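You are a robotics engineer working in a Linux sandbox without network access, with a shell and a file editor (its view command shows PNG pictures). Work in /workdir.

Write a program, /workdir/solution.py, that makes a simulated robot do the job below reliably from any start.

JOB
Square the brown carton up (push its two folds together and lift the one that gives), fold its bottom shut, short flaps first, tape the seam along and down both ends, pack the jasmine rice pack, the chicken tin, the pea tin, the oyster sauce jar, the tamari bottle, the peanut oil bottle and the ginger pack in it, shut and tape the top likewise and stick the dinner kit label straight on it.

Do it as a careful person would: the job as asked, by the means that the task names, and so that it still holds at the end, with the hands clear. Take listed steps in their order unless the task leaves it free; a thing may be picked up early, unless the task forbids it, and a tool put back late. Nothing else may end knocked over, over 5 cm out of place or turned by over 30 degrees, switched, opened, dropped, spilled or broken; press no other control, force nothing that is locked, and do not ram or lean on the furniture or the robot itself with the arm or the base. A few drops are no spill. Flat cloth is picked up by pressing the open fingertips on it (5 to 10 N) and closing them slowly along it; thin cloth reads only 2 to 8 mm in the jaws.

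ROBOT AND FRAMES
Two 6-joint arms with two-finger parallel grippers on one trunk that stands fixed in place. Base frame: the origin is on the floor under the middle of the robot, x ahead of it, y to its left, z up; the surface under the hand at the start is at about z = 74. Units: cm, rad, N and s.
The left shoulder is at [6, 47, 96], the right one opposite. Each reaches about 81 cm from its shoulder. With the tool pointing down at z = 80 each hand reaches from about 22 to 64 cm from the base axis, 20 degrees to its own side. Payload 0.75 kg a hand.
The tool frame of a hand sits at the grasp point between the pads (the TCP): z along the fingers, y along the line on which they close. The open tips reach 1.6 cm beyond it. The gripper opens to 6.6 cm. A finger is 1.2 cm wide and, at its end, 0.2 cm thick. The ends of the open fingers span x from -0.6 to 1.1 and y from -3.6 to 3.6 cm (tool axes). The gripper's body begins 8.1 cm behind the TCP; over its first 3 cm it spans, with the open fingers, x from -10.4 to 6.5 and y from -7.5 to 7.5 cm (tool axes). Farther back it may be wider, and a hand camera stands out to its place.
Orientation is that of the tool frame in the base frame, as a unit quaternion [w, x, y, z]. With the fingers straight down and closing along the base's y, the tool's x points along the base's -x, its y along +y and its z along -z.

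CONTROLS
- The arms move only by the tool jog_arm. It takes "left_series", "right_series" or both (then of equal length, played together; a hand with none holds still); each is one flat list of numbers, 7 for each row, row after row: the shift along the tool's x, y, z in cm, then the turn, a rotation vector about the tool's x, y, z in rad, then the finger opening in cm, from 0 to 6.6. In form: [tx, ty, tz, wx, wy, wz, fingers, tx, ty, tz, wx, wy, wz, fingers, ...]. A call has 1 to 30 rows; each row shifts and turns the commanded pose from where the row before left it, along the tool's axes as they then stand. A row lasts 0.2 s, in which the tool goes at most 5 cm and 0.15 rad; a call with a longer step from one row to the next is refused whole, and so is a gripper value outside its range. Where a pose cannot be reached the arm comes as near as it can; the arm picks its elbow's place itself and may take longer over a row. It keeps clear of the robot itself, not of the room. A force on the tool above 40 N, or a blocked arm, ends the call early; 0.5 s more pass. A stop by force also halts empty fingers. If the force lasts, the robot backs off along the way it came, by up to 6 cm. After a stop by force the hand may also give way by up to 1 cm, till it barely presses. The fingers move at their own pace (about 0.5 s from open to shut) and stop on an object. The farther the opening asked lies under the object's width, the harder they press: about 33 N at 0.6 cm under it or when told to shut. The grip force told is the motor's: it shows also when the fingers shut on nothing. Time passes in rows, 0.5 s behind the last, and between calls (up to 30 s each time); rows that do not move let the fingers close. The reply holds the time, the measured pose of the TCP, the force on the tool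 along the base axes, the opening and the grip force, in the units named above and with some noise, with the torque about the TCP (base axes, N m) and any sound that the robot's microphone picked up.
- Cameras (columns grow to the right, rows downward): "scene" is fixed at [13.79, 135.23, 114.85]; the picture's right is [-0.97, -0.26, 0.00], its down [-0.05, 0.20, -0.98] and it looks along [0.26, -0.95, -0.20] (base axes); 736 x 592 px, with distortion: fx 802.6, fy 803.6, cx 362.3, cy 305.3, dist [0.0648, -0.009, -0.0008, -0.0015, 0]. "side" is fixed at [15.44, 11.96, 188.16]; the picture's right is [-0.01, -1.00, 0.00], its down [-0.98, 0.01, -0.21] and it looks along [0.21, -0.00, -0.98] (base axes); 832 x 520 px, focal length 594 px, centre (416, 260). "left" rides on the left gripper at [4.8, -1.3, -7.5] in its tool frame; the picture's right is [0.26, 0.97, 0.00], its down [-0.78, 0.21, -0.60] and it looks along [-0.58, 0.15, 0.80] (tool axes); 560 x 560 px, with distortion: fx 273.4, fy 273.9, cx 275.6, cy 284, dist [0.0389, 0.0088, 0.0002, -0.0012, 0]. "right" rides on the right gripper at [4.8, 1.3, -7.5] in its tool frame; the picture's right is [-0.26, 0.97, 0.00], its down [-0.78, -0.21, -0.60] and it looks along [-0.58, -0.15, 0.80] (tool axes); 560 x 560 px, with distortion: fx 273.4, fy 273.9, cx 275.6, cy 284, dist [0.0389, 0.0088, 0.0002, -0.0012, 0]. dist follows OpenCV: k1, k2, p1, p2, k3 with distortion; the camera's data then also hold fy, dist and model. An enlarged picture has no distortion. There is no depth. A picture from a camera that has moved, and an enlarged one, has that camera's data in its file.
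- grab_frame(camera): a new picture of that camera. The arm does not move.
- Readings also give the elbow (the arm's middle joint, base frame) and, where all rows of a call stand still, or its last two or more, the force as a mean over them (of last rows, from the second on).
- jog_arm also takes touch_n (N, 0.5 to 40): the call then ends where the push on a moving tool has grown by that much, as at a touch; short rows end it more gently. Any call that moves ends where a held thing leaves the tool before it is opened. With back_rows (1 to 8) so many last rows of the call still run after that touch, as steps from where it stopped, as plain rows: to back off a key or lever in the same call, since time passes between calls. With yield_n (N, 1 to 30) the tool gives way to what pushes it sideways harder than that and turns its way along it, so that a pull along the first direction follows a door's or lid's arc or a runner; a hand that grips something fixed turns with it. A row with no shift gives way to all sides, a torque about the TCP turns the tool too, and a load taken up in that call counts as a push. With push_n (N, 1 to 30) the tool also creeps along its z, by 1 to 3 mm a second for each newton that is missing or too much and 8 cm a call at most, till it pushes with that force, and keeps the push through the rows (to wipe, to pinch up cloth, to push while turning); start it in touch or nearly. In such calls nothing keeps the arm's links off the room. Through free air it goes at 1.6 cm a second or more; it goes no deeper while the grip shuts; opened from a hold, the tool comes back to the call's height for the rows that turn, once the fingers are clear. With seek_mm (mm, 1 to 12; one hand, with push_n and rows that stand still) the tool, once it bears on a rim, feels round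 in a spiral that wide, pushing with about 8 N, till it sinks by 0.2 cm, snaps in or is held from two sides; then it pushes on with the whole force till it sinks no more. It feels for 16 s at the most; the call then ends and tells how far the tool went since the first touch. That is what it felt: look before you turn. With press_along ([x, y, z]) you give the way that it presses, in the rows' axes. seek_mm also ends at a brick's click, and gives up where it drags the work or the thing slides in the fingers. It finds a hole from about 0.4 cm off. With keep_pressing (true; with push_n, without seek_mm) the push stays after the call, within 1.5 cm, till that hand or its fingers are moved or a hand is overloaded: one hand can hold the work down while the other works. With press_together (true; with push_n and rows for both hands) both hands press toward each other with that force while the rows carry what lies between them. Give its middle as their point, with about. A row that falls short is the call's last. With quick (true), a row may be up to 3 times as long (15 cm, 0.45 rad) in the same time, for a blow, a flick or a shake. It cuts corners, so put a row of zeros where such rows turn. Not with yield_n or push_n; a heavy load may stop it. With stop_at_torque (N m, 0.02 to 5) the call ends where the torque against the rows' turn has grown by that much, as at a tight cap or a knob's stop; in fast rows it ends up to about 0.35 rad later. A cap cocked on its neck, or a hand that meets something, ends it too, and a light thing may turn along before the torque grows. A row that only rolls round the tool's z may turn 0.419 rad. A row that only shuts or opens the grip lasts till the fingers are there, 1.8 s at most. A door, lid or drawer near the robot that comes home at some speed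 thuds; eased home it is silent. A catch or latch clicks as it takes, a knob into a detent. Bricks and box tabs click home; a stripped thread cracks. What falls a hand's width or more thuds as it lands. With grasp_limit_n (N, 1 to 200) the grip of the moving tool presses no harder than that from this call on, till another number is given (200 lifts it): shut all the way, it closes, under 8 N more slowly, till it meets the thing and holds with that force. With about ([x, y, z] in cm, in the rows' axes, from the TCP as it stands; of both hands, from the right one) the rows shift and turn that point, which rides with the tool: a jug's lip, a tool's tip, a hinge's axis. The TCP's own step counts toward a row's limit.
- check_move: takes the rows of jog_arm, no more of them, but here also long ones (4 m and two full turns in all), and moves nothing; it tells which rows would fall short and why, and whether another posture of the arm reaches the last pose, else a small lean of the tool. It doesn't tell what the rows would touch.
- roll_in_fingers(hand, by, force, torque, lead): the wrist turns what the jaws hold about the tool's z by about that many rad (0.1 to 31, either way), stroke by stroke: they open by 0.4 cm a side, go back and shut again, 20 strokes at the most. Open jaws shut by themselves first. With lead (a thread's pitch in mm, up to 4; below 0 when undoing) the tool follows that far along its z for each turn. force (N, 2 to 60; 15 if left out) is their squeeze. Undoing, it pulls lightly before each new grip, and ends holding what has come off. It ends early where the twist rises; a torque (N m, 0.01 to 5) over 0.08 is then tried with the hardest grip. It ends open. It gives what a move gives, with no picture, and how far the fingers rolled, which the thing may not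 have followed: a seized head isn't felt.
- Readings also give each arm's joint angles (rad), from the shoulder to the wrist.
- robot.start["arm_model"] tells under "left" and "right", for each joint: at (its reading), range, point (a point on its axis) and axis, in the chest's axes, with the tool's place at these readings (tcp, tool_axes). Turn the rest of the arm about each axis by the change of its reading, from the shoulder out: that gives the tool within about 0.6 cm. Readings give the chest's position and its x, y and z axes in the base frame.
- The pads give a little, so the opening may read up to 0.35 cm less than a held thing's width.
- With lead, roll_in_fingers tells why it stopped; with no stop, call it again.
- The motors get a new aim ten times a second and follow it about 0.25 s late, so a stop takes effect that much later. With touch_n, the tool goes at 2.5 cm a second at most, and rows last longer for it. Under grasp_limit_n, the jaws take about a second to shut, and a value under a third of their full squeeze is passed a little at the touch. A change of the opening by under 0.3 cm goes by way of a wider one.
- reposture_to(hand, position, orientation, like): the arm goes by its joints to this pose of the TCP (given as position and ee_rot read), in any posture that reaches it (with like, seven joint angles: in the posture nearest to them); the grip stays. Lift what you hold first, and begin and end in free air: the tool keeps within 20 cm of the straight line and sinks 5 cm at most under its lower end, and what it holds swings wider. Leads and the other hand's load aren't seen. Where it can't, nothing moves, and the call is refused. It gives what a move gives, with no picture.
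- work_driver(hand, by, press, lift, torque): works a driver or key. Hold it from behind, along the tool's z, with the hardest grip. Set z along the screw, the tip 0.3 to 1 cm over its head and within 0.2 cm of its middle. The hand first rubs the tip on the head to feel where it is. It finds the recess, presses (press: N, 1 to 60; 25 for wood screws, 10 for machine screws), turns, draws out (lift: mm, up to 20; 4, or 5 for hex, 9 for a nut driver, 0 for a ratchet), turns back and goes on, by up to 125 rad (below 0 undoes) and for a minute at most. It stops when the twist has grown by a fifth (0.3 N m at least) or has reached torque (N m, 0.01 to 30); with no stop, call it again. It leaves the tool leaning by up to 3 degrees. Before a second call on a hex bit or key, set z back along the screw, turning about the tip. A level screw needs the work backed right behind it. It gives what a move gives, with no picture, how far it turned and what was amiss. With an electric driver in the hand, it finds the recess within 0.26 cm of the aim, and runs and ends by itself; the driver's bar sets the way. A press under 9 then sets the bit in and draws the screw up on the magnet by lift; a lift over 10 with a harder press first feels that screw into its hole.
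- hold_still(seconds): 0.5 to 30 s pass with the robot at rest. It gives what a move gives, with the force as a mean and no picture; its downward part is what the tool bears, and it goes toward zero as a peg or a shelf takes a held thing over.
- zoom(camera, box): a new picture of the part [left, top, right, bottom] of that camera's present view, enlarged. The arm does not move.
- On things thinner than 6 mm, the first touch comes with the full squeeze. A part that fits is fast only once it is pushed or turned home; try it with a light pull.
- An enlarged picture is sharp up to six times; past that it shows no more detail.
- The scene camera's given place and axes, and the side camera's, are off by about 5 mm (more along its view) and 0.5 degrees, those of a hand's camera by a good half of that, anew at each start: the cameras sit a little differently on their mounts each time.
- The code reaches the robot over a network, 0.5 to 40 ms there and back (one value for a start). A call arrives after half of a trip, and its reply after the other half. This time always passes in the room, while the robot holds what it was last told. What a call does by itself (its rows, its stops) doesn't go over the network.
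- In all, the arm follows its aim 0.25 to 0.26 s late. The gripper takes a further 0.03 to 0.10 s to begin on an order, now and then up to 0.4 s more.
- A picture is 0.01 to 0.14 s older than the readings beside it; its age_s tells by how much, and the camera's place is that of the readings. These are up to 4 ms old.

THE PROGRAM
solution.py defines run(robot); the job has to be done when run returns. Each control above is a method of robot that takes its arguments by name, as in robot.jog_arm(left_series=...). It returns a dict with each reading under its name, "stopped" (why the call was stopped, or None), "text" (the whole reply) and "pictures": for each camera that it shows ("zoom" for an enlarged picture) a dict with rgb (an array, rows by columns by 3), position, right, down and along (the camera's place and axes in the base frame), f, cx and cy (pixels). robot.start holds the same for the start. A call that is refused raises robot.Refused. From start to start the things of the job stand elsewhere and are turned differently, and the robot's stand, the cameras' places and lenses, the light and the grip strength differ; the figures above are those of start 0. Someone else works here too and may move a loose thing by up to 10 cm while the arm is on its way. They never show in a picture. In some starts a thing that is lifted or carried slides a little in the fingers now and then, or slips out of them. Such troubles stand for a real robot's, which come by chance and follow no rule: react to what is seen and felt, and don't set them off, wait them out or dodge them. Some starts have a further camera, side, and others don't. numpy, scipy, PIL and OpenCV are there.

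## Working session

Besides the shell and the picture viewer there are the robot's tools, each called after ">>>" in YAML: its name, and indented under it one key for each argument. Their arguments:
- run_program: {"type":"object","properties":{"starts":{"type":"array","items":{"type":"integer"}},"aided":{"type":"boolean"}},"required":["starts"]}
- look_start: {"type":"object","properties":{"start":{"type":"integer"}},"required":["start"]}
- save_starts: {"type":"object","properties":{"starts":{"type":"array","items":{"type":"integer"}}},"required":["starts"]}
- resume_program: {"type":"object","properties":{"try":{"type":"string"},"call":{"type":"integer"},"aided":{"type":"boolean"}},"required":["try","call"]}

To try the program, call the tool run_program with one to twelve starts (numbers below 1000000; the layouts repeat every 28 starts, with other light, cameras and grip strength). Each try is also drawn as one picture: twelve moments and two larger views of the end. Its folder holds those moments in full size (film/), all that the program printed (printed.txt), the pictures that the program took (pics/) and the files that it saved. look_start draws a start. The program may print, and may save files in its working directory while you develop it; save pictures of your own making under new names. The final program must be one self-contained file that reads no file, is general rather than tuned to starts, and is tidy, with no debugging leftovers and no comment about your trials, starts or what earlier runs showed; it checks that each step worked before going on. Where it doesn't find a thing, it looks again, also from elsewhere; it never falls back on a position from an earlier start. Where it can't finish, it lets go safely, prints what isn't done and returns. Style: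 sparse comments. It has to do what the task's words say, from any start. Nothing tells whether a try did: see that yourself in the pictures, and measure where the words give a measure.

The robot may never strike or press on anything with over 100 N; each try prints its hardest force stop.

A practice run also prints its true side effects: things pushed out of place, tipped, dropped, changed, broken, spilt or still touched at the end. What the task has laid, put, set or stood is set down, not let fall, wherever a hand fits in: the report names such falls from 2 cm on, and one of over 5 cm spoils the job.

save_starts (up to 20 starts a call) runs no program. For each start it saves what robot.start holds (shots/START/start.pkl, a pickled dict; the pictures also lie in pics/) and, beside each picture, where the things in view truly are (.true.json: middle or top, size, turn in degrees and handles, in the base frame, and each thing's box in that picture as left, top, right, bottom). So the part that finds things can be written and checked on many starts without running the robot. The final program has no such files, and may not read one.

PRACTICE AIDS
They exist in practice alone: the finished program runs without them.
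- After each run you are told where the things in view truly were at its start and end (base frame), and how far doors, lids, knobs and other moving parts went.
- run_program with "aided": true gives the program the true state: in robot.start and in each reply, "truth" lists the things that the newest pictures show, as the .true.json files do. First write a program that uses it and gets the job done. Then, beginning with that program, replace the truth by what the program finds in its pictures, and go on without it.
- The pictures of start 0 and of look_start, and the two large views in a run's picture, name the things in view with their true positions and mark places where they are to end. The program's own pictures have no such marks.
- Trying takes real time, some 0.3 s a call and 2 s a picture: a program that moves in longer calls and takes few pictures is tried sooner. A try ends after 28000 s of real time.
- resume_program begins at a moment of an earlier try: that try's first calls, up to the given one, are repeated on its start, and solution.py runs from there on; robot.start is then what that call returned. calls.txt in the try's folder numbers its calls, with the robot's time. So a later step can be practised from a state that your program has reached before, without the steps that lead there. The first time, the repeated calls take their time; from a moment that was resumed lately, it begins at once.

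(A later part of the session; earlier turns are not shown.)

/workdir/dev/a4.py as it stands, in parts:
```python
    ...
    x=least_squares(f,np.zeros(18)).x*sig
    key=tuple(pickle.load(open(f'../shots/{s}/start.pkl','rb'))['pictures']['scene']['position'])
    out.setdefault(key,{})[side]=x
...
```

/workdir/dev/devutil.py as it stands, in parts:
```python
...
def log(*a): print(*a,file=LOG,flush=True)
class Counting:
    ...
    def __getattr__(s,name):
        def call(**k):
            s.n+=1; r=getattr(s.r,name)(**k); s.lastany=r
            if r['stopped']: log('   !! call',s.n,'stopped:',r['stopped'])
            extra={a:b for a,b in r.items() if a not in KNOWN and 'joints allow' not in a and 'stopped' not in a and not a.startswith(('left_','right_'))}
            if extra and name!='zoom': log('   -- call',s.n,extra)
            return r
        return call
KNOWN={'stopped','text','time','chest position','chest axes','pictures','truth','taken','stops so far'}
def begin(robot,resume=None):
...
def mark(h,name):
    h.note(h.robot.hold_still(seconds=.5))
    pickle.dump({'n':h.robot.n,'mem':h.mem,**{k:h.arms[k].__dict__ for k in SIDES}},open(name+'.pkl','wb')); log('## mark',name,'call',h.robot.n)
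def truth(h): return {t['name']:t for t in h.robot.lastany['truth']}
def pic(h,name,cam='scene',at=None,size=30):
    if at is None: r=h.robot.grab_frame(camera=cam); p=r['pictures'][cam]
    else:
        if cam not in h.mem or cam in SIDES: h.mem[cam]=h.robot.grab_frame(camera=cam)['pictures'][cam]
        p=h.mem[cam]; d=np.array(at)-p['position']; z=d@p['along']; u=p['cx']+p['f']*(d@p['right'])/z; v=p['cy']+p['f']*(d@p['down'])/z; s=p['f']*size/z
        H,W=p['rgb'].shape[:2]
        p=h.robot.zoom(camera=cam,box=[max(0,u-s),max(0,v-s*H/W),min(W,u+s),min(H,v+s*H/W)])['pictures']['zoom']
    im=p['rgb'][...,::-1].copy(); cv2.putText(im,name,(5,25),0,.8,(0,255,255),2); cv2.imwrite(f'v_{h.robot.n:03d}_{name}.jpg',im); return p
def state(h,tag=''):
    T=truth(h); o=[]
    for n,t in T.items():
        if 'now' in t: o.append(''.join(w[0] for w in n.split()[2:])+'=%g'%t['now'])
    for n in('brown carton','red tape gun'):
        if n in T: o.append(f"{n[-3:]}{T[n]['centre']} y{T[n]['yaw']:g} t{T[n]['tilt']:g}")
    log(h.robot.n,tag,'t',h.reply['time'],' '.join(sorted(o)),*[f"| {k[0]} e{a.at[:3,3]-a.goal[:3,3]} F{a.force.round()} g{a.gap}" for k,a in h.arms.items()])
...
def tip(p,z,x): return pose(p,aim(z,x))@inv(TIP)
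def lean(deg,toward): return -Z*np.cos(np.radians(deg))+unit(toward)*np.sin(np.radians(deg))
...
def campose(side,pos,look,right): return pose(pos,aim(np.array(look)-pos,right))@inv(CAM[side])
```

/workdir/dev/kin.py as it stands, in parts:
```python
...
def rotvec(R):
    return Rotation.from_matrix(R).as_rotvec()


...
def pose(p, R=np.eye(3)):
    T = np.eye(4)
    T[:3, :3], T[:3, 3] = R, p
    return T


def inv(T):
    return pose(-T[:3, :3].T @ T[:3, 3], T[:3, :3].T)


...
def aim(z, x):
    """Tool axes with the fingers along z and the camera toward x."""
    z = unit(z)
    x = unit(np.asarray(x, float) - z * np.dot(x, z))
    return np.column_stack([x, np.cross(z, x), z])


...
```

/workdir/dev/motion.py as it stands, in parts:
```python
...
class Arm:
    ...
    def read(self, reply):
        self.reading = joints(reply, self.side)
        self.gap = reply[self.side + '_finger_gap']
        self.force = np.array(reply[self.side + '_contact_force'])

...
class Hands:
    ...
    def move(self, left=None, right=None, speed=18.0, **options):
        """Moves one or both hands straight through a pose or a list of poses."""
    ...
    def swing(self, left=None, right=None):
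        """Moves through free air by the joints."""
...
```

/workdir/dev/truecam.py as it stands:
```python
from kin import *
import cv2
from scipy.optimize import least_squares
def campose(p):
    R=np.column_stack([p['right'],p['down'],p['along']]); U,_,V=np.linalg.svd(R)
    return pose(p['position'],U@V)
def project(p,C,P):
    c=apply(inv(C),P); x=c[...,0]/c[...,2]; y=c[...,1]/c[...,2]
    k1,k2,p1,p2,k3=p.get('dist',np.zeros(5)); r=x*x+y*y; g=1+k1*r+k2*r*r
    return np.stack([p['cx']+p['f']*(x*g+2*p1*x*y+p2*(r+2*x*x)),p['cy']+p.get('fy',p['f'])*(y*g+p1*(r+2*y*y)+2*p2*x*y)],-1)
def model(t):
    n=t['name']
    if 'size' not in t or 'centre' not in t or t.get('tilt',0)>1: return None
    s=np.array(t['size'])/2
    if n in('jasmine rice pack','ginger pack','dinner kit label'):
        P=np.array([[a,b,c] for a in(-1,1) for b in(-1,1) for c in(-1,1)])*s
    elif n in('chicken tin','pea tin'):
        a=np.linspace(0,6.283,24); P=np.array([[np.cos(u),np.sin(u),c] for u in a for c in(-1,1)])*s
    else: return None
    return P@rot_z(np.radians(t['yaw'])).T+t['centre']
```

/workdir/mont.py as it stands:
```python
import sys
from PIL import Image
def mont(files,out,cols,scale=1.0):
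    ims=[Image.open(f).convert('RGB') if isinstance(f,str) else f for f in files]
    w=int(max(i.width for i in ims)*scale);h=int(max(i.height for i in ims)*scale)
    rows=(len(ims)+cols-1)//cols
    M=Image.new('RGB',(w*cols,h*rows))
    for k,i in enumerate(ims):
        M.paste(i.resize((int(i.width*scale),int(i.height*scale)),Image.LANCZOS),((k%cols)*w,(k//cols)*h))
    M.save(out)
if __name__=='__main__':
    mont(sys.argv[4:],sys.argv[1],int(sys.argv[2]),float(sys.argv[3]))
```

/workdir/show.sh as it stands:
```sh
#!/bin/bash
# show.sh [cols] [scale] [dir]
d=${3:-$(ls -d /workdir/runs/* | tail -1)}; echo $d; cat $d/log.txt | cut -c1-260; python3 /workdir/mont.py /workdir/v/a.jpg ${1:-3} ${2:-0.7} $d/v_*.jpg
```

>>> run_program:
  starts: [26]
  aided: true

```text
start 26: the program ran to its end; ended at 28 s after 27 calls; force stops 2, the hardest at 40 N; side effects: kit carton is still touched; kit carton left is still touched; kit carton back is still touched; picture: runs/010_start26/film.png
truly, at the start (base frame, cm): brown carton middle [44.7, 8.0, 74.2], turned -90.0 degrees; jasmine rice pack middle [31.3, 38.6, 78.4], turned 162.0 degrees; brown carton inside top [39.7, 8.0, 82.3], turned -90.0 degrees; chicken tin middle [53.1, 30.5, 77.0], turned 168.0 degrees; pea tin middle [63.1, 13.4, 77.7], turned 106.0 degrees; oyster sauce jar middle [35.6, 47.8, 77.3], turned -118.0 degrees; tamari bottle middle [61.1, 44.0, 78.5], turned 158.0 degrees; peanut oil bottle middle [52.9, 22.9, 78.0], turned 94.0 degrees; ginger pack middle [38.9, 40.2, 77.0], turned 29.0 degrees; dinner kit label middle [66.7, -31.0, 81.5], turned -90.0 degrees; brown carton back bottom flap middle [35.1, -8.0, 75.1], turned to 0.0 degrees (shut 90.0, open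 0.0); brown carton front bottom flap middle [35.1, 8.0, 74.2], turned to 0.0 degrees (shut 90.0, open 0.0); brown carton left bottom flap middle [35.5, 11.0, 74.8], turned to 0.0 degrees (shut 90.0, open 0.0); brown carton back wall middle [44.7, -8.0, 75.1], turned to 178.0 degrees (shut 90.0, open 0.0); brown carton left wall middle [44.7, 11.0, 74.8], turned to 2.0 degrees (shut 90.0, open 0.0); brown carton back top flap middle [54.3, -8.0, 75.1], turned to 0.0 degrees (shut 90.0, open 0.0)
truly, at the end (base frame, cm): brown carton middle [46.3, 7.9, 74.2], turned -90.0 degrees; jasmine rice pack middle [31.3, 38.6, 78.4], turned 162.0 degrees; brown carton inside top [41.4, 7.9, 82.4], turned -90.0 degrees; chicken tin middle [53.1, 30.5, 77.0], turned 168.0 degrees; pea tin middle [63.1, 13.4, 77.7], turned 106.0 degrees; oyster sauce jar middle [35.6, 47.8, 77.3], turned -118.0 degrees; tamari bottle middle [61.1, 44.0, 78.5], turned 158.0 degrees; peanut oil bottle middle [53.5, 22.7, 78.0], turned 96.0 degrees; ginger pack middle [38.9, 40.2, 77.0], turned 29.0 degrees; dinner kit label middle [66.7, -31.0, 81.5], turned -90.0 degrees; brown carton left wall middle [46.3, 10.9, 74.8], turned to 2.0 degrees (shut 90.0, open 0.0); brown carton right wall middle [46.3, -11.2, 74.5], turned to 2.0 degrees (shut 90.0, open 0.0); brown carton back wall middle [46.3, -8.1, 75.1], turned to 178.0 degrees (shut 90.0, open 0.0); brown carton right bottom flap middle [37.1, -11.2, 74.5], turned to 0.0 degrees (shut 90.0, open 0.0); brown carton left bottom flap middle [37.1, 10.9, 74.9], turned to 0.0 degrees (shut 90.0, open 0.0); red tape gun middle [46.1, -33.6, 76.9], turned 10.0 degrees
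truly, parts that move: brown carton back bottom flap turns from 90 (shut) to 0 (open) degrees: 0 at the start, 0 to 0 on the way, 0 at the end; brown carton front bottom flap turns from 90 (shut) to 0 (open) degrees: 0 at the start, 0 to 0 on the way, 0 at the end; brown carton left bottom flap turns from 90 (shut) to 0 (open) degrees: 0 at the start, 0 to 0 on the way, 0 at the end; brown carton back wall turns from 90 (shut) to 0 (open) degrees: 178 at the start, 178 to 178 on the way, 178 at the end; brown carton left wall turns from 90 (shut) to 0 (open) degrees: 2 at the start, 2 to 2 on the way, 2 at the end; brown carton back top flap turns from 90 (shut) to 0 (open) degrees: 0 at the start, 0 to 0 on the way, 0 at the end; brown carton right bottom flap turns from 90 (shut) to 0 (open) degrees: -0 at the start, -0 to -0 on the way, 0 at the end; brown carton right wall turns from 90 (shut) to 0 (open) degrees: 2 at the start, 2 to 2 on the way, 2 at the end
```

```bash
cd /workdir; ./show.sh 3 1
```

```text
/workdir/runs/010_start26
   -- call 2 {'left hand out of reach, approached as far as the arm can': "row 2 (row 2: the arm would meet the robot's body; short by 0.5 cm and 0.0 rad)"}
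14 (15, 15, 1.2) t 13.0 bw=178 ltf=0 lw=2 rbf=-0 rtf=-0 rw=2 ton[44.7, 8.1, 74.2] y-90 t0 | l e[ 0.9  1.3 -0.1] F[-10.  17.  16.] g6.0 | r e[ 0.1 -1.1 -0.4] F[-10. -12.   8.] g6.0
15 (15, 15, 2.2) t 13.9 bw=178 gun[46.1, -33.6, 76.9] y10 t0 ltf=0 lw=2 rbf=-0 rw=2 ton[45.0, 7.7, 74.2] y-90 t0 | l e[ 1.3  1.9 -0.1] F[-9. 22. 16.] g5.97 | r e[ 0.2 -2.4 -1. ] F[-11. -21.   4.] g5.99
16 (15, 15, 2.8) t 14.8 bw=178 gun[46.1, -33.6, 76.9] y10 t0 ltf=0 lw=2 rbf=-0 rw=2 ton[45.3, 7.7, 74.2] y-90 t0 | l e[ 1.7  2.5 -0.1] F[-11.  27.  18.] g5.96 | r e[ 0.4 -3.  -1.1] F[-12. -27.   6.] g5.99
18 (25, 3, 1.2) t 17.6 bw=178 ltf=0 lw=2 rbf=0 rtf=0 rw=2 ton[44.7, 8.1, 74.2] y-90 t0 | l e[ 1.1  1.2 -0.1] F[-12.  20.  19.] g6.07 | r e[-0.2 -1.2 -0.6] F[-11. -13.   6.] g5.99
   !! call 19 stopped: stopped in row 2 (left hand): the force on the tool passed its limit at 40 N (the readings are from after the stop); the commanded pose is now the measured one
21 (25, 25, 1.2) t 21.6 bw=178 gun[46.1, -33.6, 76.9] y10 t0 lbf=0 lw=2 rtf=0 rw=2 ton[45.1, 8.1, 74.2] y-91 t0 | l e[0.5 0.8 0.3] F[-13.  18.  16.] g6.07 | r e[ 0.9 -1.   0.1] F[ -9. -17.  12.] g6.0
22 (25, 25, 2.2) t 22.5 bw=178 gun[46.1, -33.6, 76.9] y10 t0 lbf=0 ltf=0 lw=2 rw=2 ton[45.5, 7.9, 74.2] y-91 t0 | l e[0.9 1.6 0.4] F[-14.  26.  18.] g6.11 | r e[ 0.9 -2.1 -0.5] F[ -9. -23.   2.] g5.98
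   !! call 23 stopped: stopped in row 1 (left hand): the force on the tool passed its limit at 40 N (the readings are from after the stop); the commanded pose is now the measured one
25 (3, 3, 1.2) t 26.2 bw=178 gun[46.1, -33.6, 76.9] y10 t0 lbf=0 lw=2 rbf=0 rw=2 ton[45.7, 8.0, 74.2] y-90 t0 | l e[ 0.3  1.3 -0.2] F[-10.  17.   6.] g5.96 | r e[ 0.3 -1.2 -0.1] F[-12. -17.   6.] g6.01
26 (3, 3, 2.2) t 27.1 bw=178 gun[46.1, -33.6, 76.9] y10 t0 lbf=0 lw=2 rbf=0 rw=2 ton[46.0, 7.9, 74.2] y-90 t0 | l e[ 0.6  2.1 -0.2] F[-12.  24.   9.] g5.96 | r e[ 0.6 -2.3 -0.6] F[-11. -25.   2.] g6.01
27 (3, 3, 2.8) t 28.0 bw=178 gun[46.1, -33.6, 76.9] y10 t0 lbf=0 lw=2 rbf=0 rw=2 ton[46.3, 7.9, 74.2] y-90 t0 | l e[ 0.9  2.7 -0.2] F[-13.  29.  11.] g5.96 | r e[ 0.9 -2.9 -0.6] F[-13. -30.   5.] g6.01
```

View /workdir/v/a.jpg

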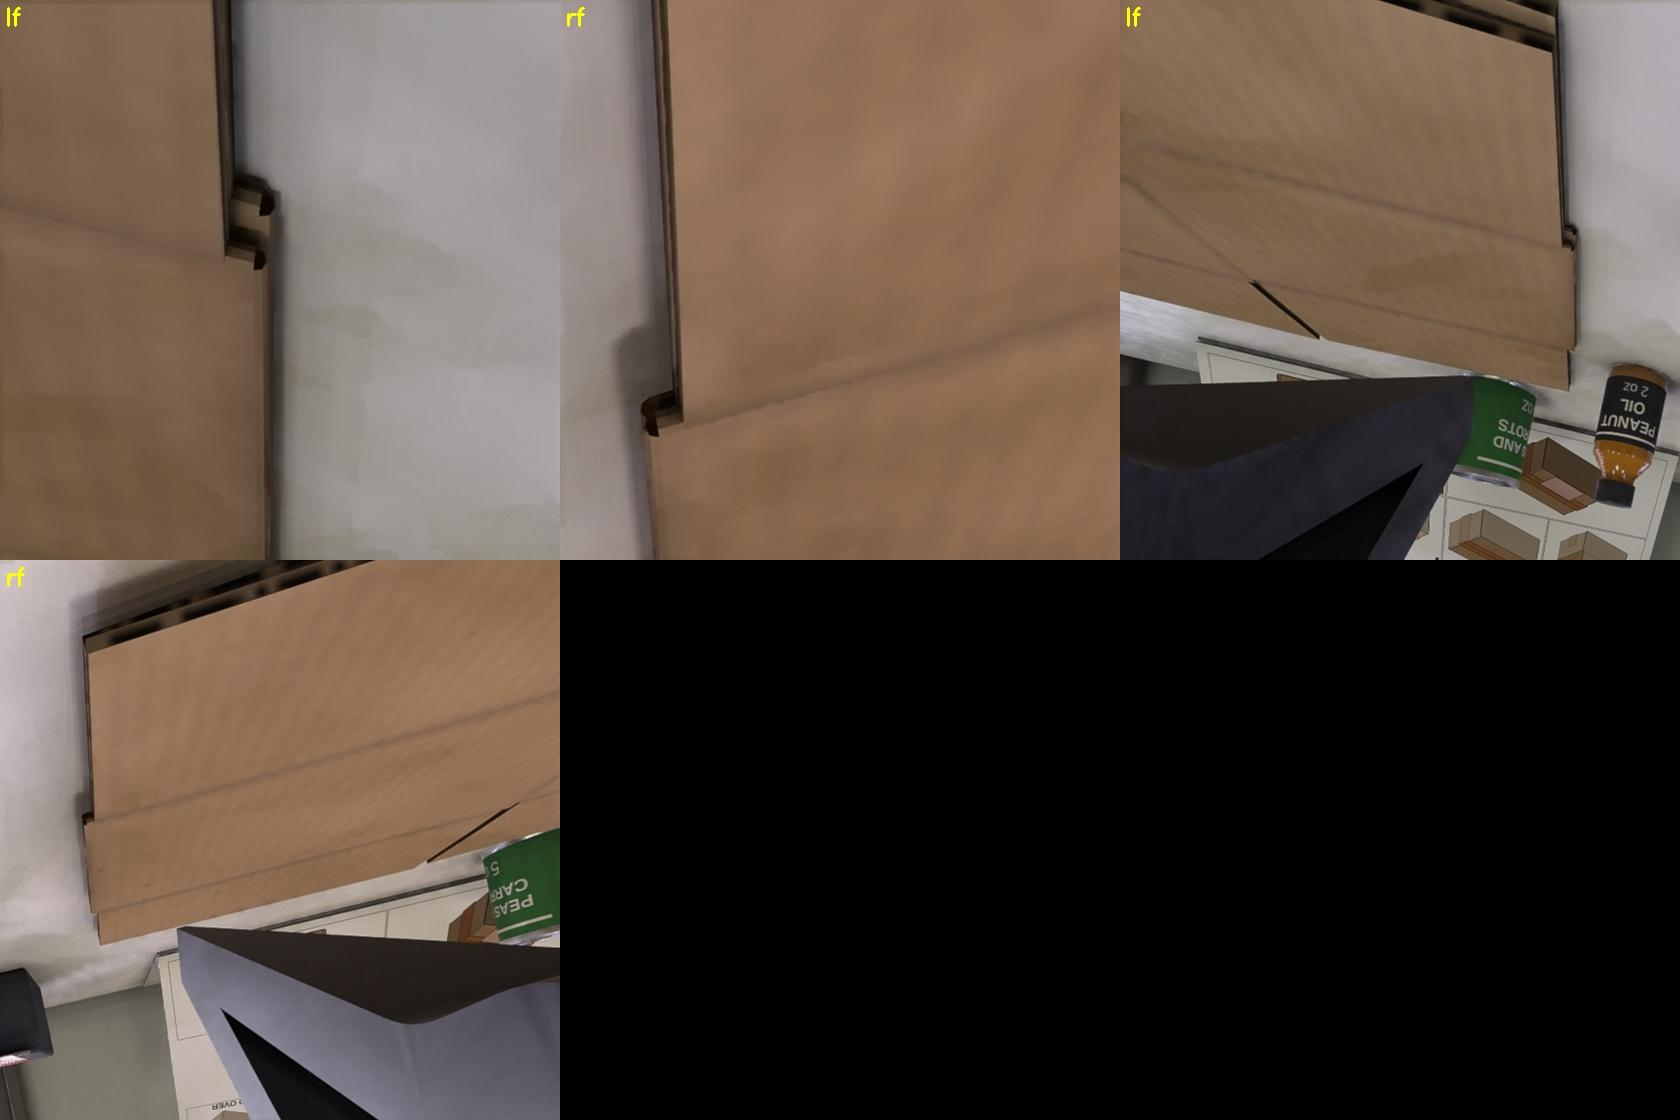

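```bash
cd /workdir; cat > solution.py <<'E'
import sys; sys.path.insert(0,'/workdir/dev')
from devutil import *
def run(robot):
    h=begin(robot); o=vec(44.7,8,74)
    h.left.grip=0
    def W(x,z,g=0,t=45):
        T=tip(o+[x,-3,z],lean(t,X),-Y); s=np.sign(T[2,1]); return T@pose([0,s*g/2,0])
    h.swing(W(-15,12),pose(o+[-13,-20,4],aim(lean(25,Y),-Y)))
    h.move(W(-14.5,.5),speed=6); state(h)
    h.move(W(-12.3,.5),speed=3); pic(h,'in','right',o+[-12,-4,1],6); state(h)
    h.move(W(-12.3,-.5),speed=3); state(h)
    for g in (1,2,3,4,5,6.5):
        h.left.grip=g; h.move(W(-12.3,-.5,g),speed=3)
        pic(h,f'g{g}','right',o+[-10,-4,2],10); state(h,g)
    h.left.grip=0; h.move(W(-12.3,.5),speed=4); h.move(W(-16,3)); pic(h,'rel','right',o+[-10,-4,2],10); state(h)
    mark(h,'spread')
E
```

```text
(no output)
```

>>> run_program:
  starts: [26]
  aided: true

```text
start 26: the program ran to its end; ended at 21 s after 30 calls; force stops 0; side effects: none; picture: runs/011_start26/film.png
truly, at the start (base frame, cm): brown carton middle [44.7, 8.0, 74.2], turned -90.0 degrees; jasmine rice pack middle [31.3, 38.6, 78.4], turned 162.0 degrees; brown carton inside top [39.7, 8.0, 82.3], turned -90.0 degrees; chicken tin middle [53.1, 30.5, 77.0], turned 168.0 degrees; pea tin middle [63.1, 13.4, 77.7], turned 106.0 degrees; oyster sauce jar middle [35.6, 47.8, 77.3], turned -118.0 degrees; tamari bottle middle [61.1, 44.0, 78.5], turned 158.0 degrees; peanut oil bottle middle [52.9, 22.9, 78.0], turned 94.0 degrees; ginger pack middle [38.9, 40.2, 77.0], turned 29.0 degrees; dinner kit label middle [66.7, -31.0, 81.5], turned -90.0 degrees; brown carton back bottom flap middle [35.1, -8.0, 75.1], turned to 0.0 degrees (shut 90.0, open 0.0); brown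 carton front bottom flap middle [35.1, 8.0, 74.2], turned to 0.0 degrees (shut 90.0, open 0.0); brown carton left bottom flap middle [35.5, 11.0, 74.8], turned to 0.0 degrees (shut 90.0, open 0.0); brown carton back wall middle [44.7, -8.0, 75.1], turned to 178.0 degrees (shut 90.0, open 0.0); brown carton left wall middle [44.7, 11.0, 74.8], turned to 2.0 degrees (shut 90.0, open 0.0); brown carton back top flap middle [54.3, -8.0, 75.1], turned to 0.0 degrees (shut 90.0, open 0.0)
truly, at the end (base frame, cm): brown carton middle [44.7, 8.0, 74.2], turned -90.0 degrees; jasmine rice pack middle [31.3, 38.6, 78.4], turned 162.0 degrees; brown carton inside top [39.7, 8.0, 82.3], turned -90.0 degrees; chicken tin middle [53.1, 30.5, 77.0], turned 168.0 degrees; pea tin middle [63.1, 13.4, 77.7], turned 106.0 degrees; oyster sauce jar middle [35.6, 47.8, 77.3], turned -118.0 degrees; tamari bottle middle [61.1, 44.0, 78.5], turned 158.0 degrees; peanut oil bottle middle [52.9, 22.9, 78.0], turned 94.0 degrees; ginger pack middle [38.9, 40.2, 77.0], turned 29.0 degrees; dinner kit label middle [66.7, -31.0, 81.5], turned -90.0 degrees; brown carton back bottom flap middle [35.1, -8.0, 75.1], turned to 0.0 degrees (shut 90.0, open 0.0); brown carton front bottom flap middle [35.1, 8.0, 74.2], turned to 0.0 degrees (shut 90.0, open 0.0); brown carton left bottom flap middle [35.5, 11.0, 74.8], turned to 0.0 degrees (shut 90.0, open 0.0); brown carton back wall middle [44.7, -8.0, 75.1], turned to 178.0 degrees (shut 90.0, open 0.0); brown carton left wall middle [44.7, 11.0, 74.8], turned to 2.0 degrees (shut 90.0, open 0.0); brown carton back top flap middle [54.3, -8.0, 75.1], turned to 0.0 degrees (shut 90.0, open 0.0)
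truly, parts that move: brown carton back bottom flap turns from 90 (shut) to 0 (open) degrees: 0 at the start, 0 to 0 on the way, 0 at the end; brown carton front bottom flap turns from 90 (shut) to 0 (open) degrees: 0 at the start, 0 to 0 on the way, 0 at the end; brown carton left bottom flap turns from 90 (shut) to 0 (open) degrees: 0 at the start, 0 to 0 on the way, 0 at the end; brown carton back wall turns from 90 (shut) to 0 (open) degrees: 178 at the start, 178 to 178 on the way, 178 at the end; brown carton left wall turns from 90 (shut) to 0 (open) degrees: 2 at the start, 2 to 2 on the way, 2 at the end; brown carton back top flap turns from 90 (shut) to 0 (open) degrees: 0 at the start, 0 to 0 on the way, 0 at the end
```

```bash
cd /workdir; ./show.sh 4 .7
```

```text
/workdir/runs/011_start26
   -- call 3 {'left hand out of reach, approached as far as the arm can': "row 4 (row 4: the arm would meet the robot's body; short by 1.0 cm and 0.0 rad)"}
3  t 10.6 bbf=0 btf=0 bw=178 fbf=0 lbf=0 lw=2 ton[44.7, 8.0, 74.2] y-90 t0 | l e[0. 0. 0.] F[ 0. -2.  3.] g0.0 | r e[-0.  -0.5 -0.4] F[ 5.  6. -5.] g6.56
   -- call 4 {'left hand out of reach, approached as far as the arm can': "row 1 (row 1: the arm would meet the robot's body; short by 1.3 cm and 0.0 rad)"}
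6  t 11.3 bbf=0 btf=0 bw=178 fbf=0 lbf=0 lw=2 ton[44.7, 8.0, 74.2] y-90 t0 | l e[0. 0. 0.] F[-0. -1.  2.] g0.0 | r e[-0.  -0.5 -0.4] F[ 5.  6. -5.] g6.56
   -- call 7 {'left hand out of reach, approached as far as the arm can': "row 1 (row 1: the arm would meet the robot's body; short by 1.2 cm and 0.0 rad)"}
7  t 12.1 bbf=0 btf=0 bw=178 fbf=0 lbf=0 lw=2 ton[44.7, 8.0, 74.2] y-90 t0 | l e[0. 0. 0.] F[-1. -2.  3.] g0.0 | r e[-0.1 -0.6 -0.5] F[ 6.  5. -4.] g6.56
   -- call 8 {'left hand out of reach, approached as far as the arm can': "row 1 (row 1: the arm would meet the robot's body; short by 1.4 cm and 0.0 rad)"}
10 1 t 13.3 bbf=0 btf=0 bw=178 fbf=0 lbf=0 lw=2 ton[44.7, 8.0, 74.2] y-90 t0 | l e[0. 0. 0.] F[ 0. -2.  3.] g1.01 | r e[-0.1 -0.6 -0.5] F[ 6.  5. -5.] g6.56
   -- call 11 {'left hand out of reach, approached as far as the arm can': "row 1 (row 1: the arm would meet the robot's body; short by 1.1 cm and 0.0 rad)"}
13 2 t 14.6 bbf=0 btf=0 bw=178 fbf=0 lbf=0 lw=2 ton[44.7, 8.0, 74.2] y-90 t0 | l e[0. 0. 0.] F[-0. -2.  2.] g1.99 | r e[-0.  -0.6 -0.4] F[ 4.  6. -5.] g6.56
   -- call 14 {'left hand out of reach, approached as far as the arm can': "row 1 (row 1: the arm would meet the robot's body; short by 1.2 cm and 0.0 rad)"}
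16 3 t 15.4 bbf=0 btf=0 bw=178 fbf=0 lbf=0 lw=2 ton[44.7, 8.0, 74.2] y-90 t0 | l e[0. 0. 0.] F[ 0. -2.  3.] g3.0 | r e[-0.1 -0.6 -0.4] F[ 6.  4. -5.] g6.56
   -- call 17 {'left hand out of reach, approached as far as the arm can': "row 1 (row 1: the arm would meet the robot's body; short by 1.3 cm and 0.0 rad)"}
19 4 t 16.2 bbf=0 btf=0 bw=178 fbf=0 lbf=0 lw=2 ton[44.7, 8.0, 74.2] y-90 t0 | l e[0. 0. 0.] F[ 0. -2.  1.] g4.02 | r e[-0.1 -0.6 -0.4] F[ 6.  4. -4.] g6.56
   -- call 20 {'left hand out of reach, approached as far as the arm can': "row 1 (row 1: the arm would meet the robot's body; short by 1.2 cm and 0.0 rad)"}
22 5 t 17.5 bbf=0 btf=0 bw=178 fbf=0 lbf=0 lw=2 ton[44.7, 8.0, 74.2] y-90 t0 | l e[0. 0. 0.] F[1. 1. 2.] g4.97 | r e[-0.1 -0.6 -0.4] F[ 5.  3. -4.] g6.56
   -- call 23 {'left hand out of reach, approached as far as the arm can': "row 1 (row 1: the arm would meet the robot's body; short by 1.2 cm and 0.0 rad)"}
25 6.5 t 18.7 bbf=0 btf=0 bw=178 fbf=0 lbf=0 lw=2 ton[44.7, 8.0, 74.2] y-90 t0 | l e[0. 0. 0.] F[0. 2. 2.] g6.49 | r e[-0.1 -0.6 -0.4] F[ 4.  4. -5.] g6.56
   -- call 26 {'left hand out of reach, approached as far as the arm can': "row 1 (row 1: the arm would meet the robot's body; short by 1.4 cm and 0.0 rad)"}
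   -- call 27 {'left hand out of reach, approached as far as the arm can': "row 1 (row 1: the arm would meet the robot's body; short by 3.4 cm and 0.017 rad)"}
29  t 20.2 bbf=0 btf=0 bw=178 fbf=0 lbf=0 lw=2 ton[44.7, 8.0, 74.2] y-90 t0 | l e[0. 0. 0.] F[0. 1. 2.] g0.0 | r e[-0.1 -0.7 -0.4] F[ 4.  4. -6.] g6.56
## mark spread call 30
```

View /workdir/v/a.jpg

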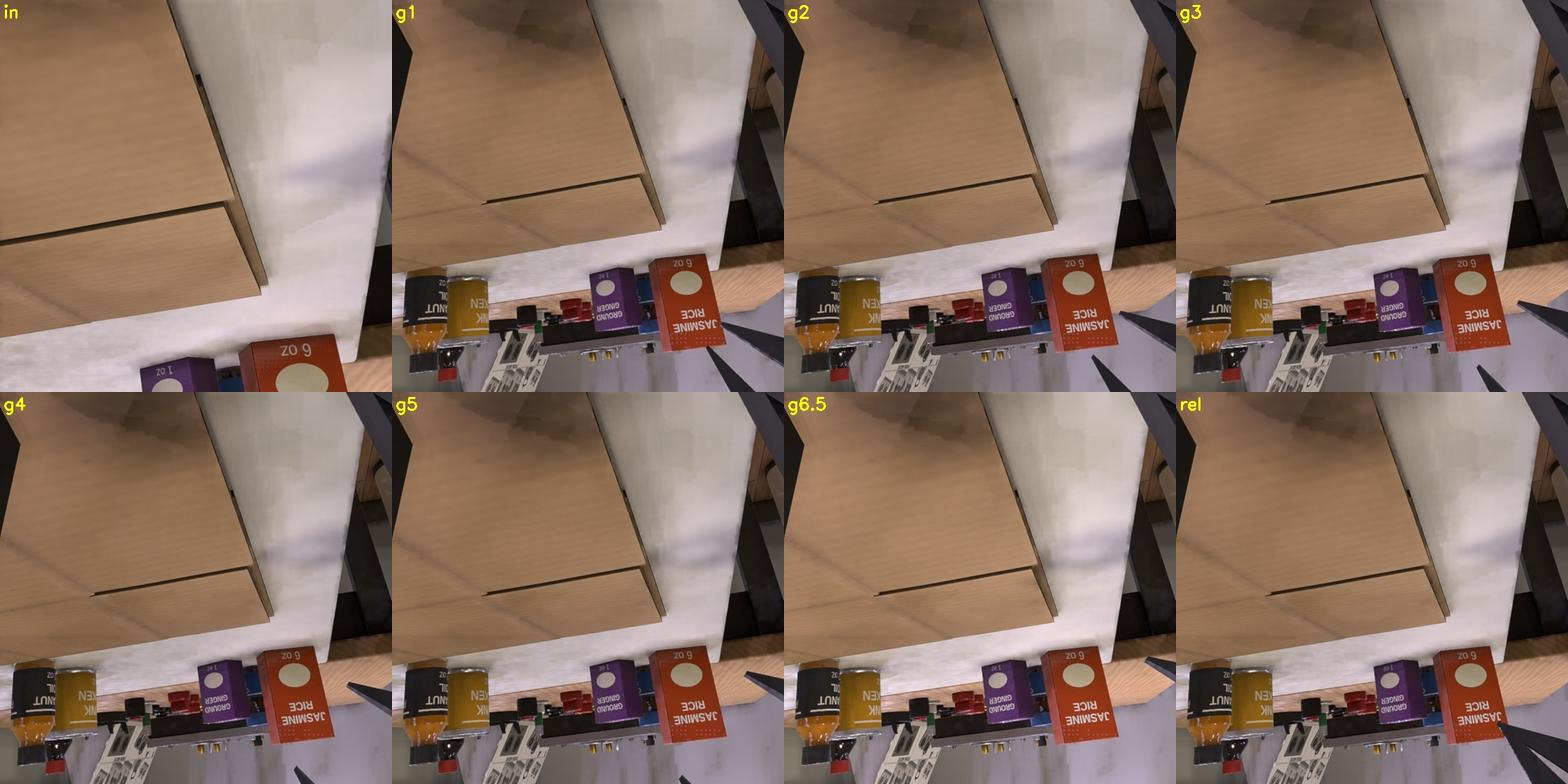

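```bash
cd /workdir; python3 - <<'E'
s=open('dev/devutil.py').read()
s=s.replace("            return r\n        return call","            if name=='jog_arm' and any('out of reach' in a for a in r): raise SystemExit\n            return r\n        return call")
open('dev/devutil.py','w').write(s)
E
cat > solution.py <<'E'
import sys; sys.path.insert(0,'/workdir/dev')
from devutil import *
def run(robot):
    h=begin(robot)
    h.move(pose([30,20,100],aim(-Z,-X)),pose([35,-40,100],aim(-Z,-X)))
    def chk(*Ts):
        A=h.left.sent; rows=[]
        for T in Ts:
            D=inv(A)@T; A=T; rows+=[*D[:3,3],*rotvec(D[:3,:3]),0]
        log(Ts[-1][:3,3],robot.check_move(left_series=[float(v) for v in rows])['text'][:170])
    D=aim(-Z,-X)
    for p in ([10,15],[10,0],[14,25],[18,10],[20,10],[22,10],[22,47],[24,35]): chk(pose([*p,95],D),pose([*p,70],D))
    for z in (72,74,75,76,78,80,85): chk(pose([30,10,z],D),pose([5,10,z],D))
    for z in (76,80,85): chk(pose([30,35,z],D),pose([5,35,z],D))
    def W(x,z,t): return tip([x,5,z],lean(t,X),-Y)
    for t in (30,35,40,45): chk(W(40,90,t),W(40,74.5,t),W(20,74.5,t))
E
cd dev; cat > a5.py <<'E'
from truecam import *
import pickle
o=[]
for s in range(28):
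    p=pickle.load(open(f'../shots/{s}/start.pkl','rb'))['pictures']['side']
    xs,ys=np.meshgrid(np.arange(92,10,-.4),np.arange(62,-68,-.4),indexing='ij')
    u=project(p,campose(p),np.stack([xs,ys,xs*0+74.3],-1)).astype('float32')
    im=cv2.remap(p['rgb'][...,::-1],u[...,0],u[...,1],1)
    for x in(20,40,60,80):
        for y in range(-60,61,20): cv2.circle(im,(int((62-y)/.4),int((92-x)/.4)),1+(y==0),(0,255,0),-1)
    cv2.putText(im,str(s),(3,18),0,.6,(0,255,255),2); o.append(im)
o+=[o[0]*0]*2
cv2.imwrite('../v/b.jpg',np.vstack([np.hstack(o[i:i+6]) for i in range(0,30,6)]),[1,92])
E
python3 a5.py
```

```text
(no output)
```

>>> run_program:
  starts: [26]

```text
start 26: the program ran to its end; ended at 3 s after 23 calls; force stops 0; side effects: none; picture: runs/012_start26/film.png
truly, at the start (base frame, cm): brown carton middle [44.7, 8.0, 74.2], turned -90.0 degrees; jasmine rice pack middle [31.3, 38.6, 78.4], turned 162.0 degrees; brown carton inside top [39.7, 8.0, 82.3], turned -90.0 degrees; chicken tin middle [53.1, 30.5, 77.0], turned 168.0 degrees; pea tin middle [63.1, 13.4, 77.7], turned 106.0 degrees; oyster sauce jar middle [35.6, 47.8, 77.3], turned -118.0 degrees; tamari bottle middle [61.1, 44.0, 78.5], turned 158.0 degrees; peanut oil bottle middle [52.9, 22.9, 78.0], turned 94.0 degrees; ginger pack middle [38.9, 40.2, 77.0], turned 29.0 degrees; dinner kit label middle [66.7, -31.0, 81.5], turned -90.0 degrees; brown carton back bottom flap middle [35.1, -8.0, 75.1], turned to 0.0 degrees (shut 90.0, open 0.0); brown carton front bottom flap middle [35.1, 8.0, 74.2], turned to 0.0 degrees (shut 90.0, open 0.0); brown carton left bottom flap middle [35.5, 11.0, 74.8], turned to 0.0 degrees (shut 90.0, open 0.0); brown carton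 back wall middle [44.7, -8.0, 75.1], turned to 178.0 degrees (shut 90.0, open 0.0); brown carton left wall middle [44.7, 11.0, 74.8], turned to 2.0 degrees (shut 90.0, open 0.0); brown carton back top flap middle [54.3, -8.0, 75.1], turned to 0.0 degrees (shut 90.0, open 0.0)
truly, at the end (base frame, cm): brown carton middle [44.7, 8.0, 74.2], turned -90.0 degrees; jasmine rice pack middle [31.3, 38.6, 78.4], turned 162.0 degrees; brown carton inside top [39.7, 8.0, 82.3], turned -90.0 degrees; chicken tin middle [53.1, 30.5, 77.0], turned 168.0 degrees; pea tin middle [63.1, 13.4, 77.7], turned 106.0 degrees; oyster sauce jar middle [35.6, 47.8, 77.3], turned -118.0 degrees; tamari bottle middle [61.1, 44.0, 78.5], turned 158.0 degrees; peanut oil bottle middle [52.9, 22.9, 78.0], turned 94.0 degrees; ginger pack middle [38.9, 40.2, 77.0], turned 29.0 degrees; dinner kit label middle [66.7, -31.0, 81.5], turned -90.0 degrees; brown carton left bottom flap middle [35.5, 11.0, 74.8], turned to 0.0 degrees (shut 90.0, open 0.0); red tape gun middle [46.1, -33.6, 76.9], turned 10.0 degrees; brown carton front bottom flap middle [35.1, 8.0, 74.2], turned to 0.0 degrees (shut 90.0, open 0.0); brown carton left wall middle [44.7, 11.0, 74.8], turned to 2.0 degrees (shut 90.0, open 0.0); brown carton left top flap middle [53.9, 11.0, 74.8], turned to 0.0 degrees (shut 90.0, open 0.0); brown carton front top flap middle [54.3, 8.0, 74.2], turned to 0.0 degrees (shut 90.0, open 0.0)
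truly, parts that move: brown carton back bottom flap turns from 90 (shut) to 0 (open) degrees: 0 at the start, 0 to 0 on the way, 0 at the end; brown carton front bottom flap turns from 90 (shut) to 0 (open) degrees: 0 at the start, 0 to 0 on the way, 0 at the end; brown carton left bottom flap turns from 90 (shut) to 0 (open) degrees: 0 at the start, 0 to 0 on the way, 0 at the end; brown carton back wall turns from 90 (shut) to 0 (open) degrees: 178 at the start, 178 to 178 on the way, 178 at the end; brown carton left wall turns from 90 (shut) to 0 (open) degrees: 2 at the start, 2 to 2 on the way, 2 at the end; brown carton back top flap turns from 90 (shut) to 0 (open) degrees: 0 at the start, 0 to 0 on the way, 0 at the end; brown carton left top flap turns from 90 (shut) to 0 (open) degrees: 0 at the start, 0 to 0 on the way, 0 at the end; brown carton front top flap turns from 90 (shut) to 0 (open) degrees: 0 at the start, 0 to 0 on the way, 0 at the end
```

```bash
cd /workdir; cat runs/012*/log.txt | sed 's/left hand would fall short//'
```

```text
[10. 15. 70.] : row 2 (row 2: the arm would meet the robot's body; short by 15.6 cm and 0.0 rad; no clear posture reaches the last pose from here)
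[10.  0. 70.] : row 2 (row 2: the arm would meet the robot's body; short by 15.6 cm and 0.0 rad; no clear posture reaches the last pose from here)
[14. 25. 70.] : row 2 (row 2: the arm would meet the robot's body; short by 15.6 cm and 0.0 rad; no clear posture reaches the last pose from here)
[18. 10. 70.] : row 2 (row 2: the arm would meet the robot's body; short by 15.7 cm and 0.0 rad; no clear posture reaches the last pose from here)
[20. 10. 70.] : row 2 (row 2: the arm would meet the robot's body; short by 9.8 cm and 0.0 rad; no clear posture reaches the last pose from here; it does with
[22. 10. 70.] : row 2 (row 2: the arm would meet the robot's body; short by 7.0 cm and 0.0 rad; no clear posture reaches the last pose from here; it does with
[22. 47. 70.] : row 2 (row 2: the arm would meet the robot's body; short by 11.8 cm and 0.0 rad; no clear posture reaches the last pose from here; it does wit
[24. 35. 70.] : row 2 (row 2: the arm would meet the robot's body; short by 6.0 cm and 0.0 rad; no clear posture reaches the last pose from here; it does with
[ 5. 10. 72.] : row 2 (row 2: the arm would meet the robot's body; short by 19.4 cm and 0.0 rad; no clear posture reaches the last pose from here)
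[ 5. 10. 74.] : row 2 (row 2: the arm would meet the robot's body; short by 19.4 cm and 0.0 rad; no clear posture reaches the last pose from here)
[ 5. 10. 75.] : row 2 (row 2: the arm would meet the robot's body; short by 19.4 cm and 0.0 rad; no clear posture reaches the last pose from here)
[ 5. 10. 76.] : row 2 (row 2: the arm would meet the robot's body; short by 19.0 cm and 0.0 rad; no clear posture reaches the last pose from here)
[ 5. 10. 78.] : row 2 (row 2: the arm would meet the robot's body; short by 15.8 cm and 0.0 rad; no clear posture reaches the last pose from here)
[ 5. 10. 80.] : row 2 (row 2: the arm would meet the robot's body; short by 14.9 cm and 0.0 rad; no clear posture reaches the last pose from here)
[ 5. 10. 85.] : row 2 (row 2: the arm would meet the robot's body; short by 14.0 cm and 0.0 rad; no clear posture reaches the last pose from here)
[ 5. 35. 76.] : row 2 (row 2: the arm would meet the robot's body; short by 19.0 cm and 0.0 rad; no clear posture reaches the last pose from here)
[ 5. 35. 80.] : row 2 (row 2: the arm would meet the robot's body; short by 14.9 cm and 0.0 rad; no clear posture reaches the last pose from here)
[ 5. 35. 85.] : row 2 (row 2: the arm would meet the robot's body; short by 13.9 cm and 0.0 rad; no clear posture reaches the last pose from here)
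[19.2  5.2 75.9] : row 2, 3 (row 2: joint 6 at its end (1 is at the shoulder); short by 3.8 cm and 0.017 rad; no clear posture reaches the last pose from here)
[19.1  5.2 75.8] : row 2, 3 (row 2: joint 6 at its end (1 is at the shoulder); short by 10.7 cm and 0.017 rad; no clear posture reaches the last pose from here)
[19.   5.2 75.7] : row 1, 2, 3 (row 1: joint 6 at its end (1 is at the shoulder); short by 0.4 cm and 0.035 rad; no clear posture reaches the last pose from here
[18.9  5.2 75.6] : row 1, 2, 3 (row 1: joint 6 at its end (1 is at the shoulder); short by 1.4 cm and 0.14 rad; no clear posture reaches the last pose from here)
```

View /workdir/v/b.jpg

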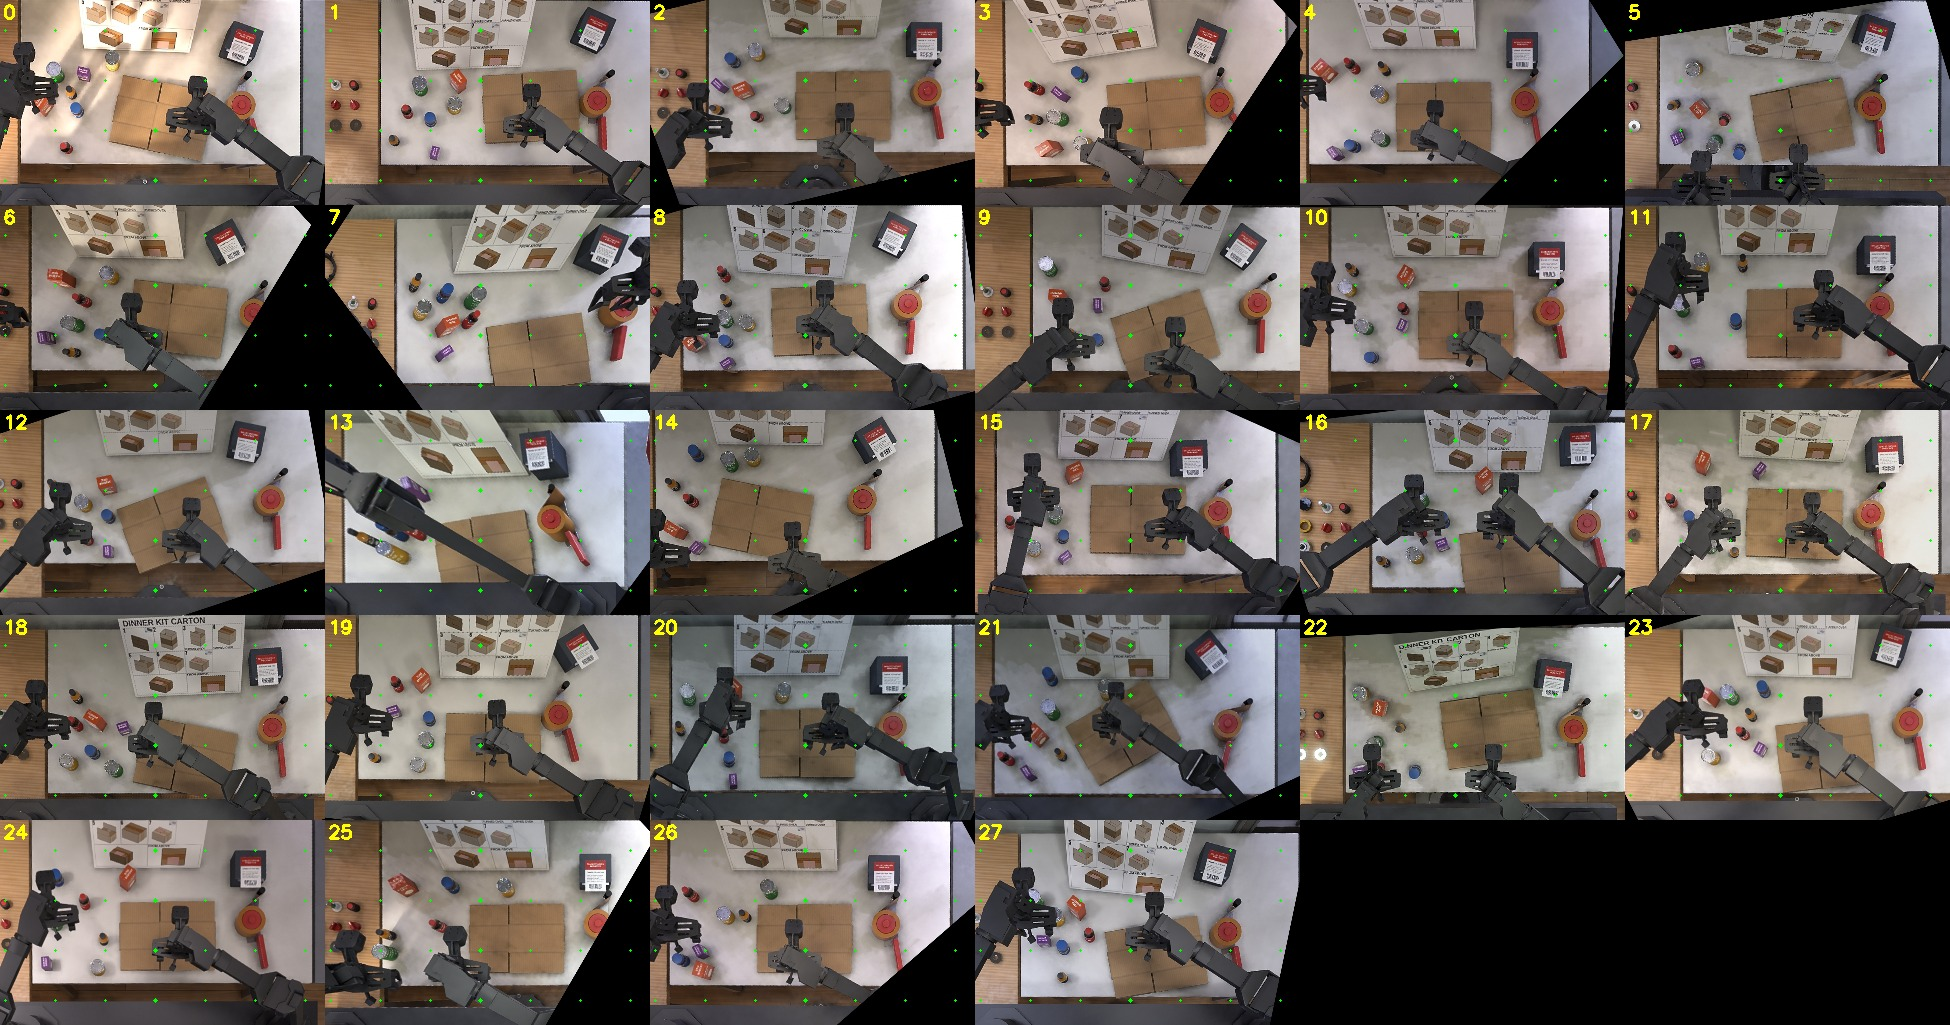

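```bash
cd /workdir
cat > solution.py <<'E'
import sys; sys.path.insert(0,'/workdir/dev')
from devutil import *
def run(robot):
    h=begin(robot); o=vec(44.7,3,74)
    D=lambda x,z:tip(o+[x,-8,z],lean(20,[1,1,0]),[-1,-1,0])
    h.move(right=D(0,6)); h.move(right=D(0,.5),speed=5); state(h); h.move(right=D(4,.5),speed=5); state(h); h.move(right=D(4,8)); state(h)
    o[:2]=truth(h)['brown carton']['centre'][:2]
    h.left.grip=0
    def W(x,z,g=0,t=42):
        T=tip(o+[x,-3,z],lean(t,X),-Y); s=np.sign(T[2,1]); return T@pose([0,s*g/2,0])
    h.swing(W(-14.5,12),pose(o+[-15,-20,4],aim(lean(25,Y),-Y)))
    h.move(W(-14.5,.5),speed=6); state(h)
    h.move(W(-12.3,.5),speed=3); pic(h,'in','right',o+[-12,-4,1],6); state(h)
    h.move(W(-12.3,-.5),speed=3); state(h)
    for g in (1,2,3,4):
        h.left.grip=g; h.move(W(-12.3,-.5,g),speed=3)
        if g in(2,4): pic(h,f'g{g}','right',o+[-10,-4,2],10)
        state(h,g)
    mark(h,'held')
    h.left.grip=0; h.move(W(-12.3,.5),speed=4); h.move(W(-14.5,1)); pic(h,'rel','right',o+[-10,-4,2],10); state(h)
    mark(h,'spread')
E
```

```text
(no output)
```

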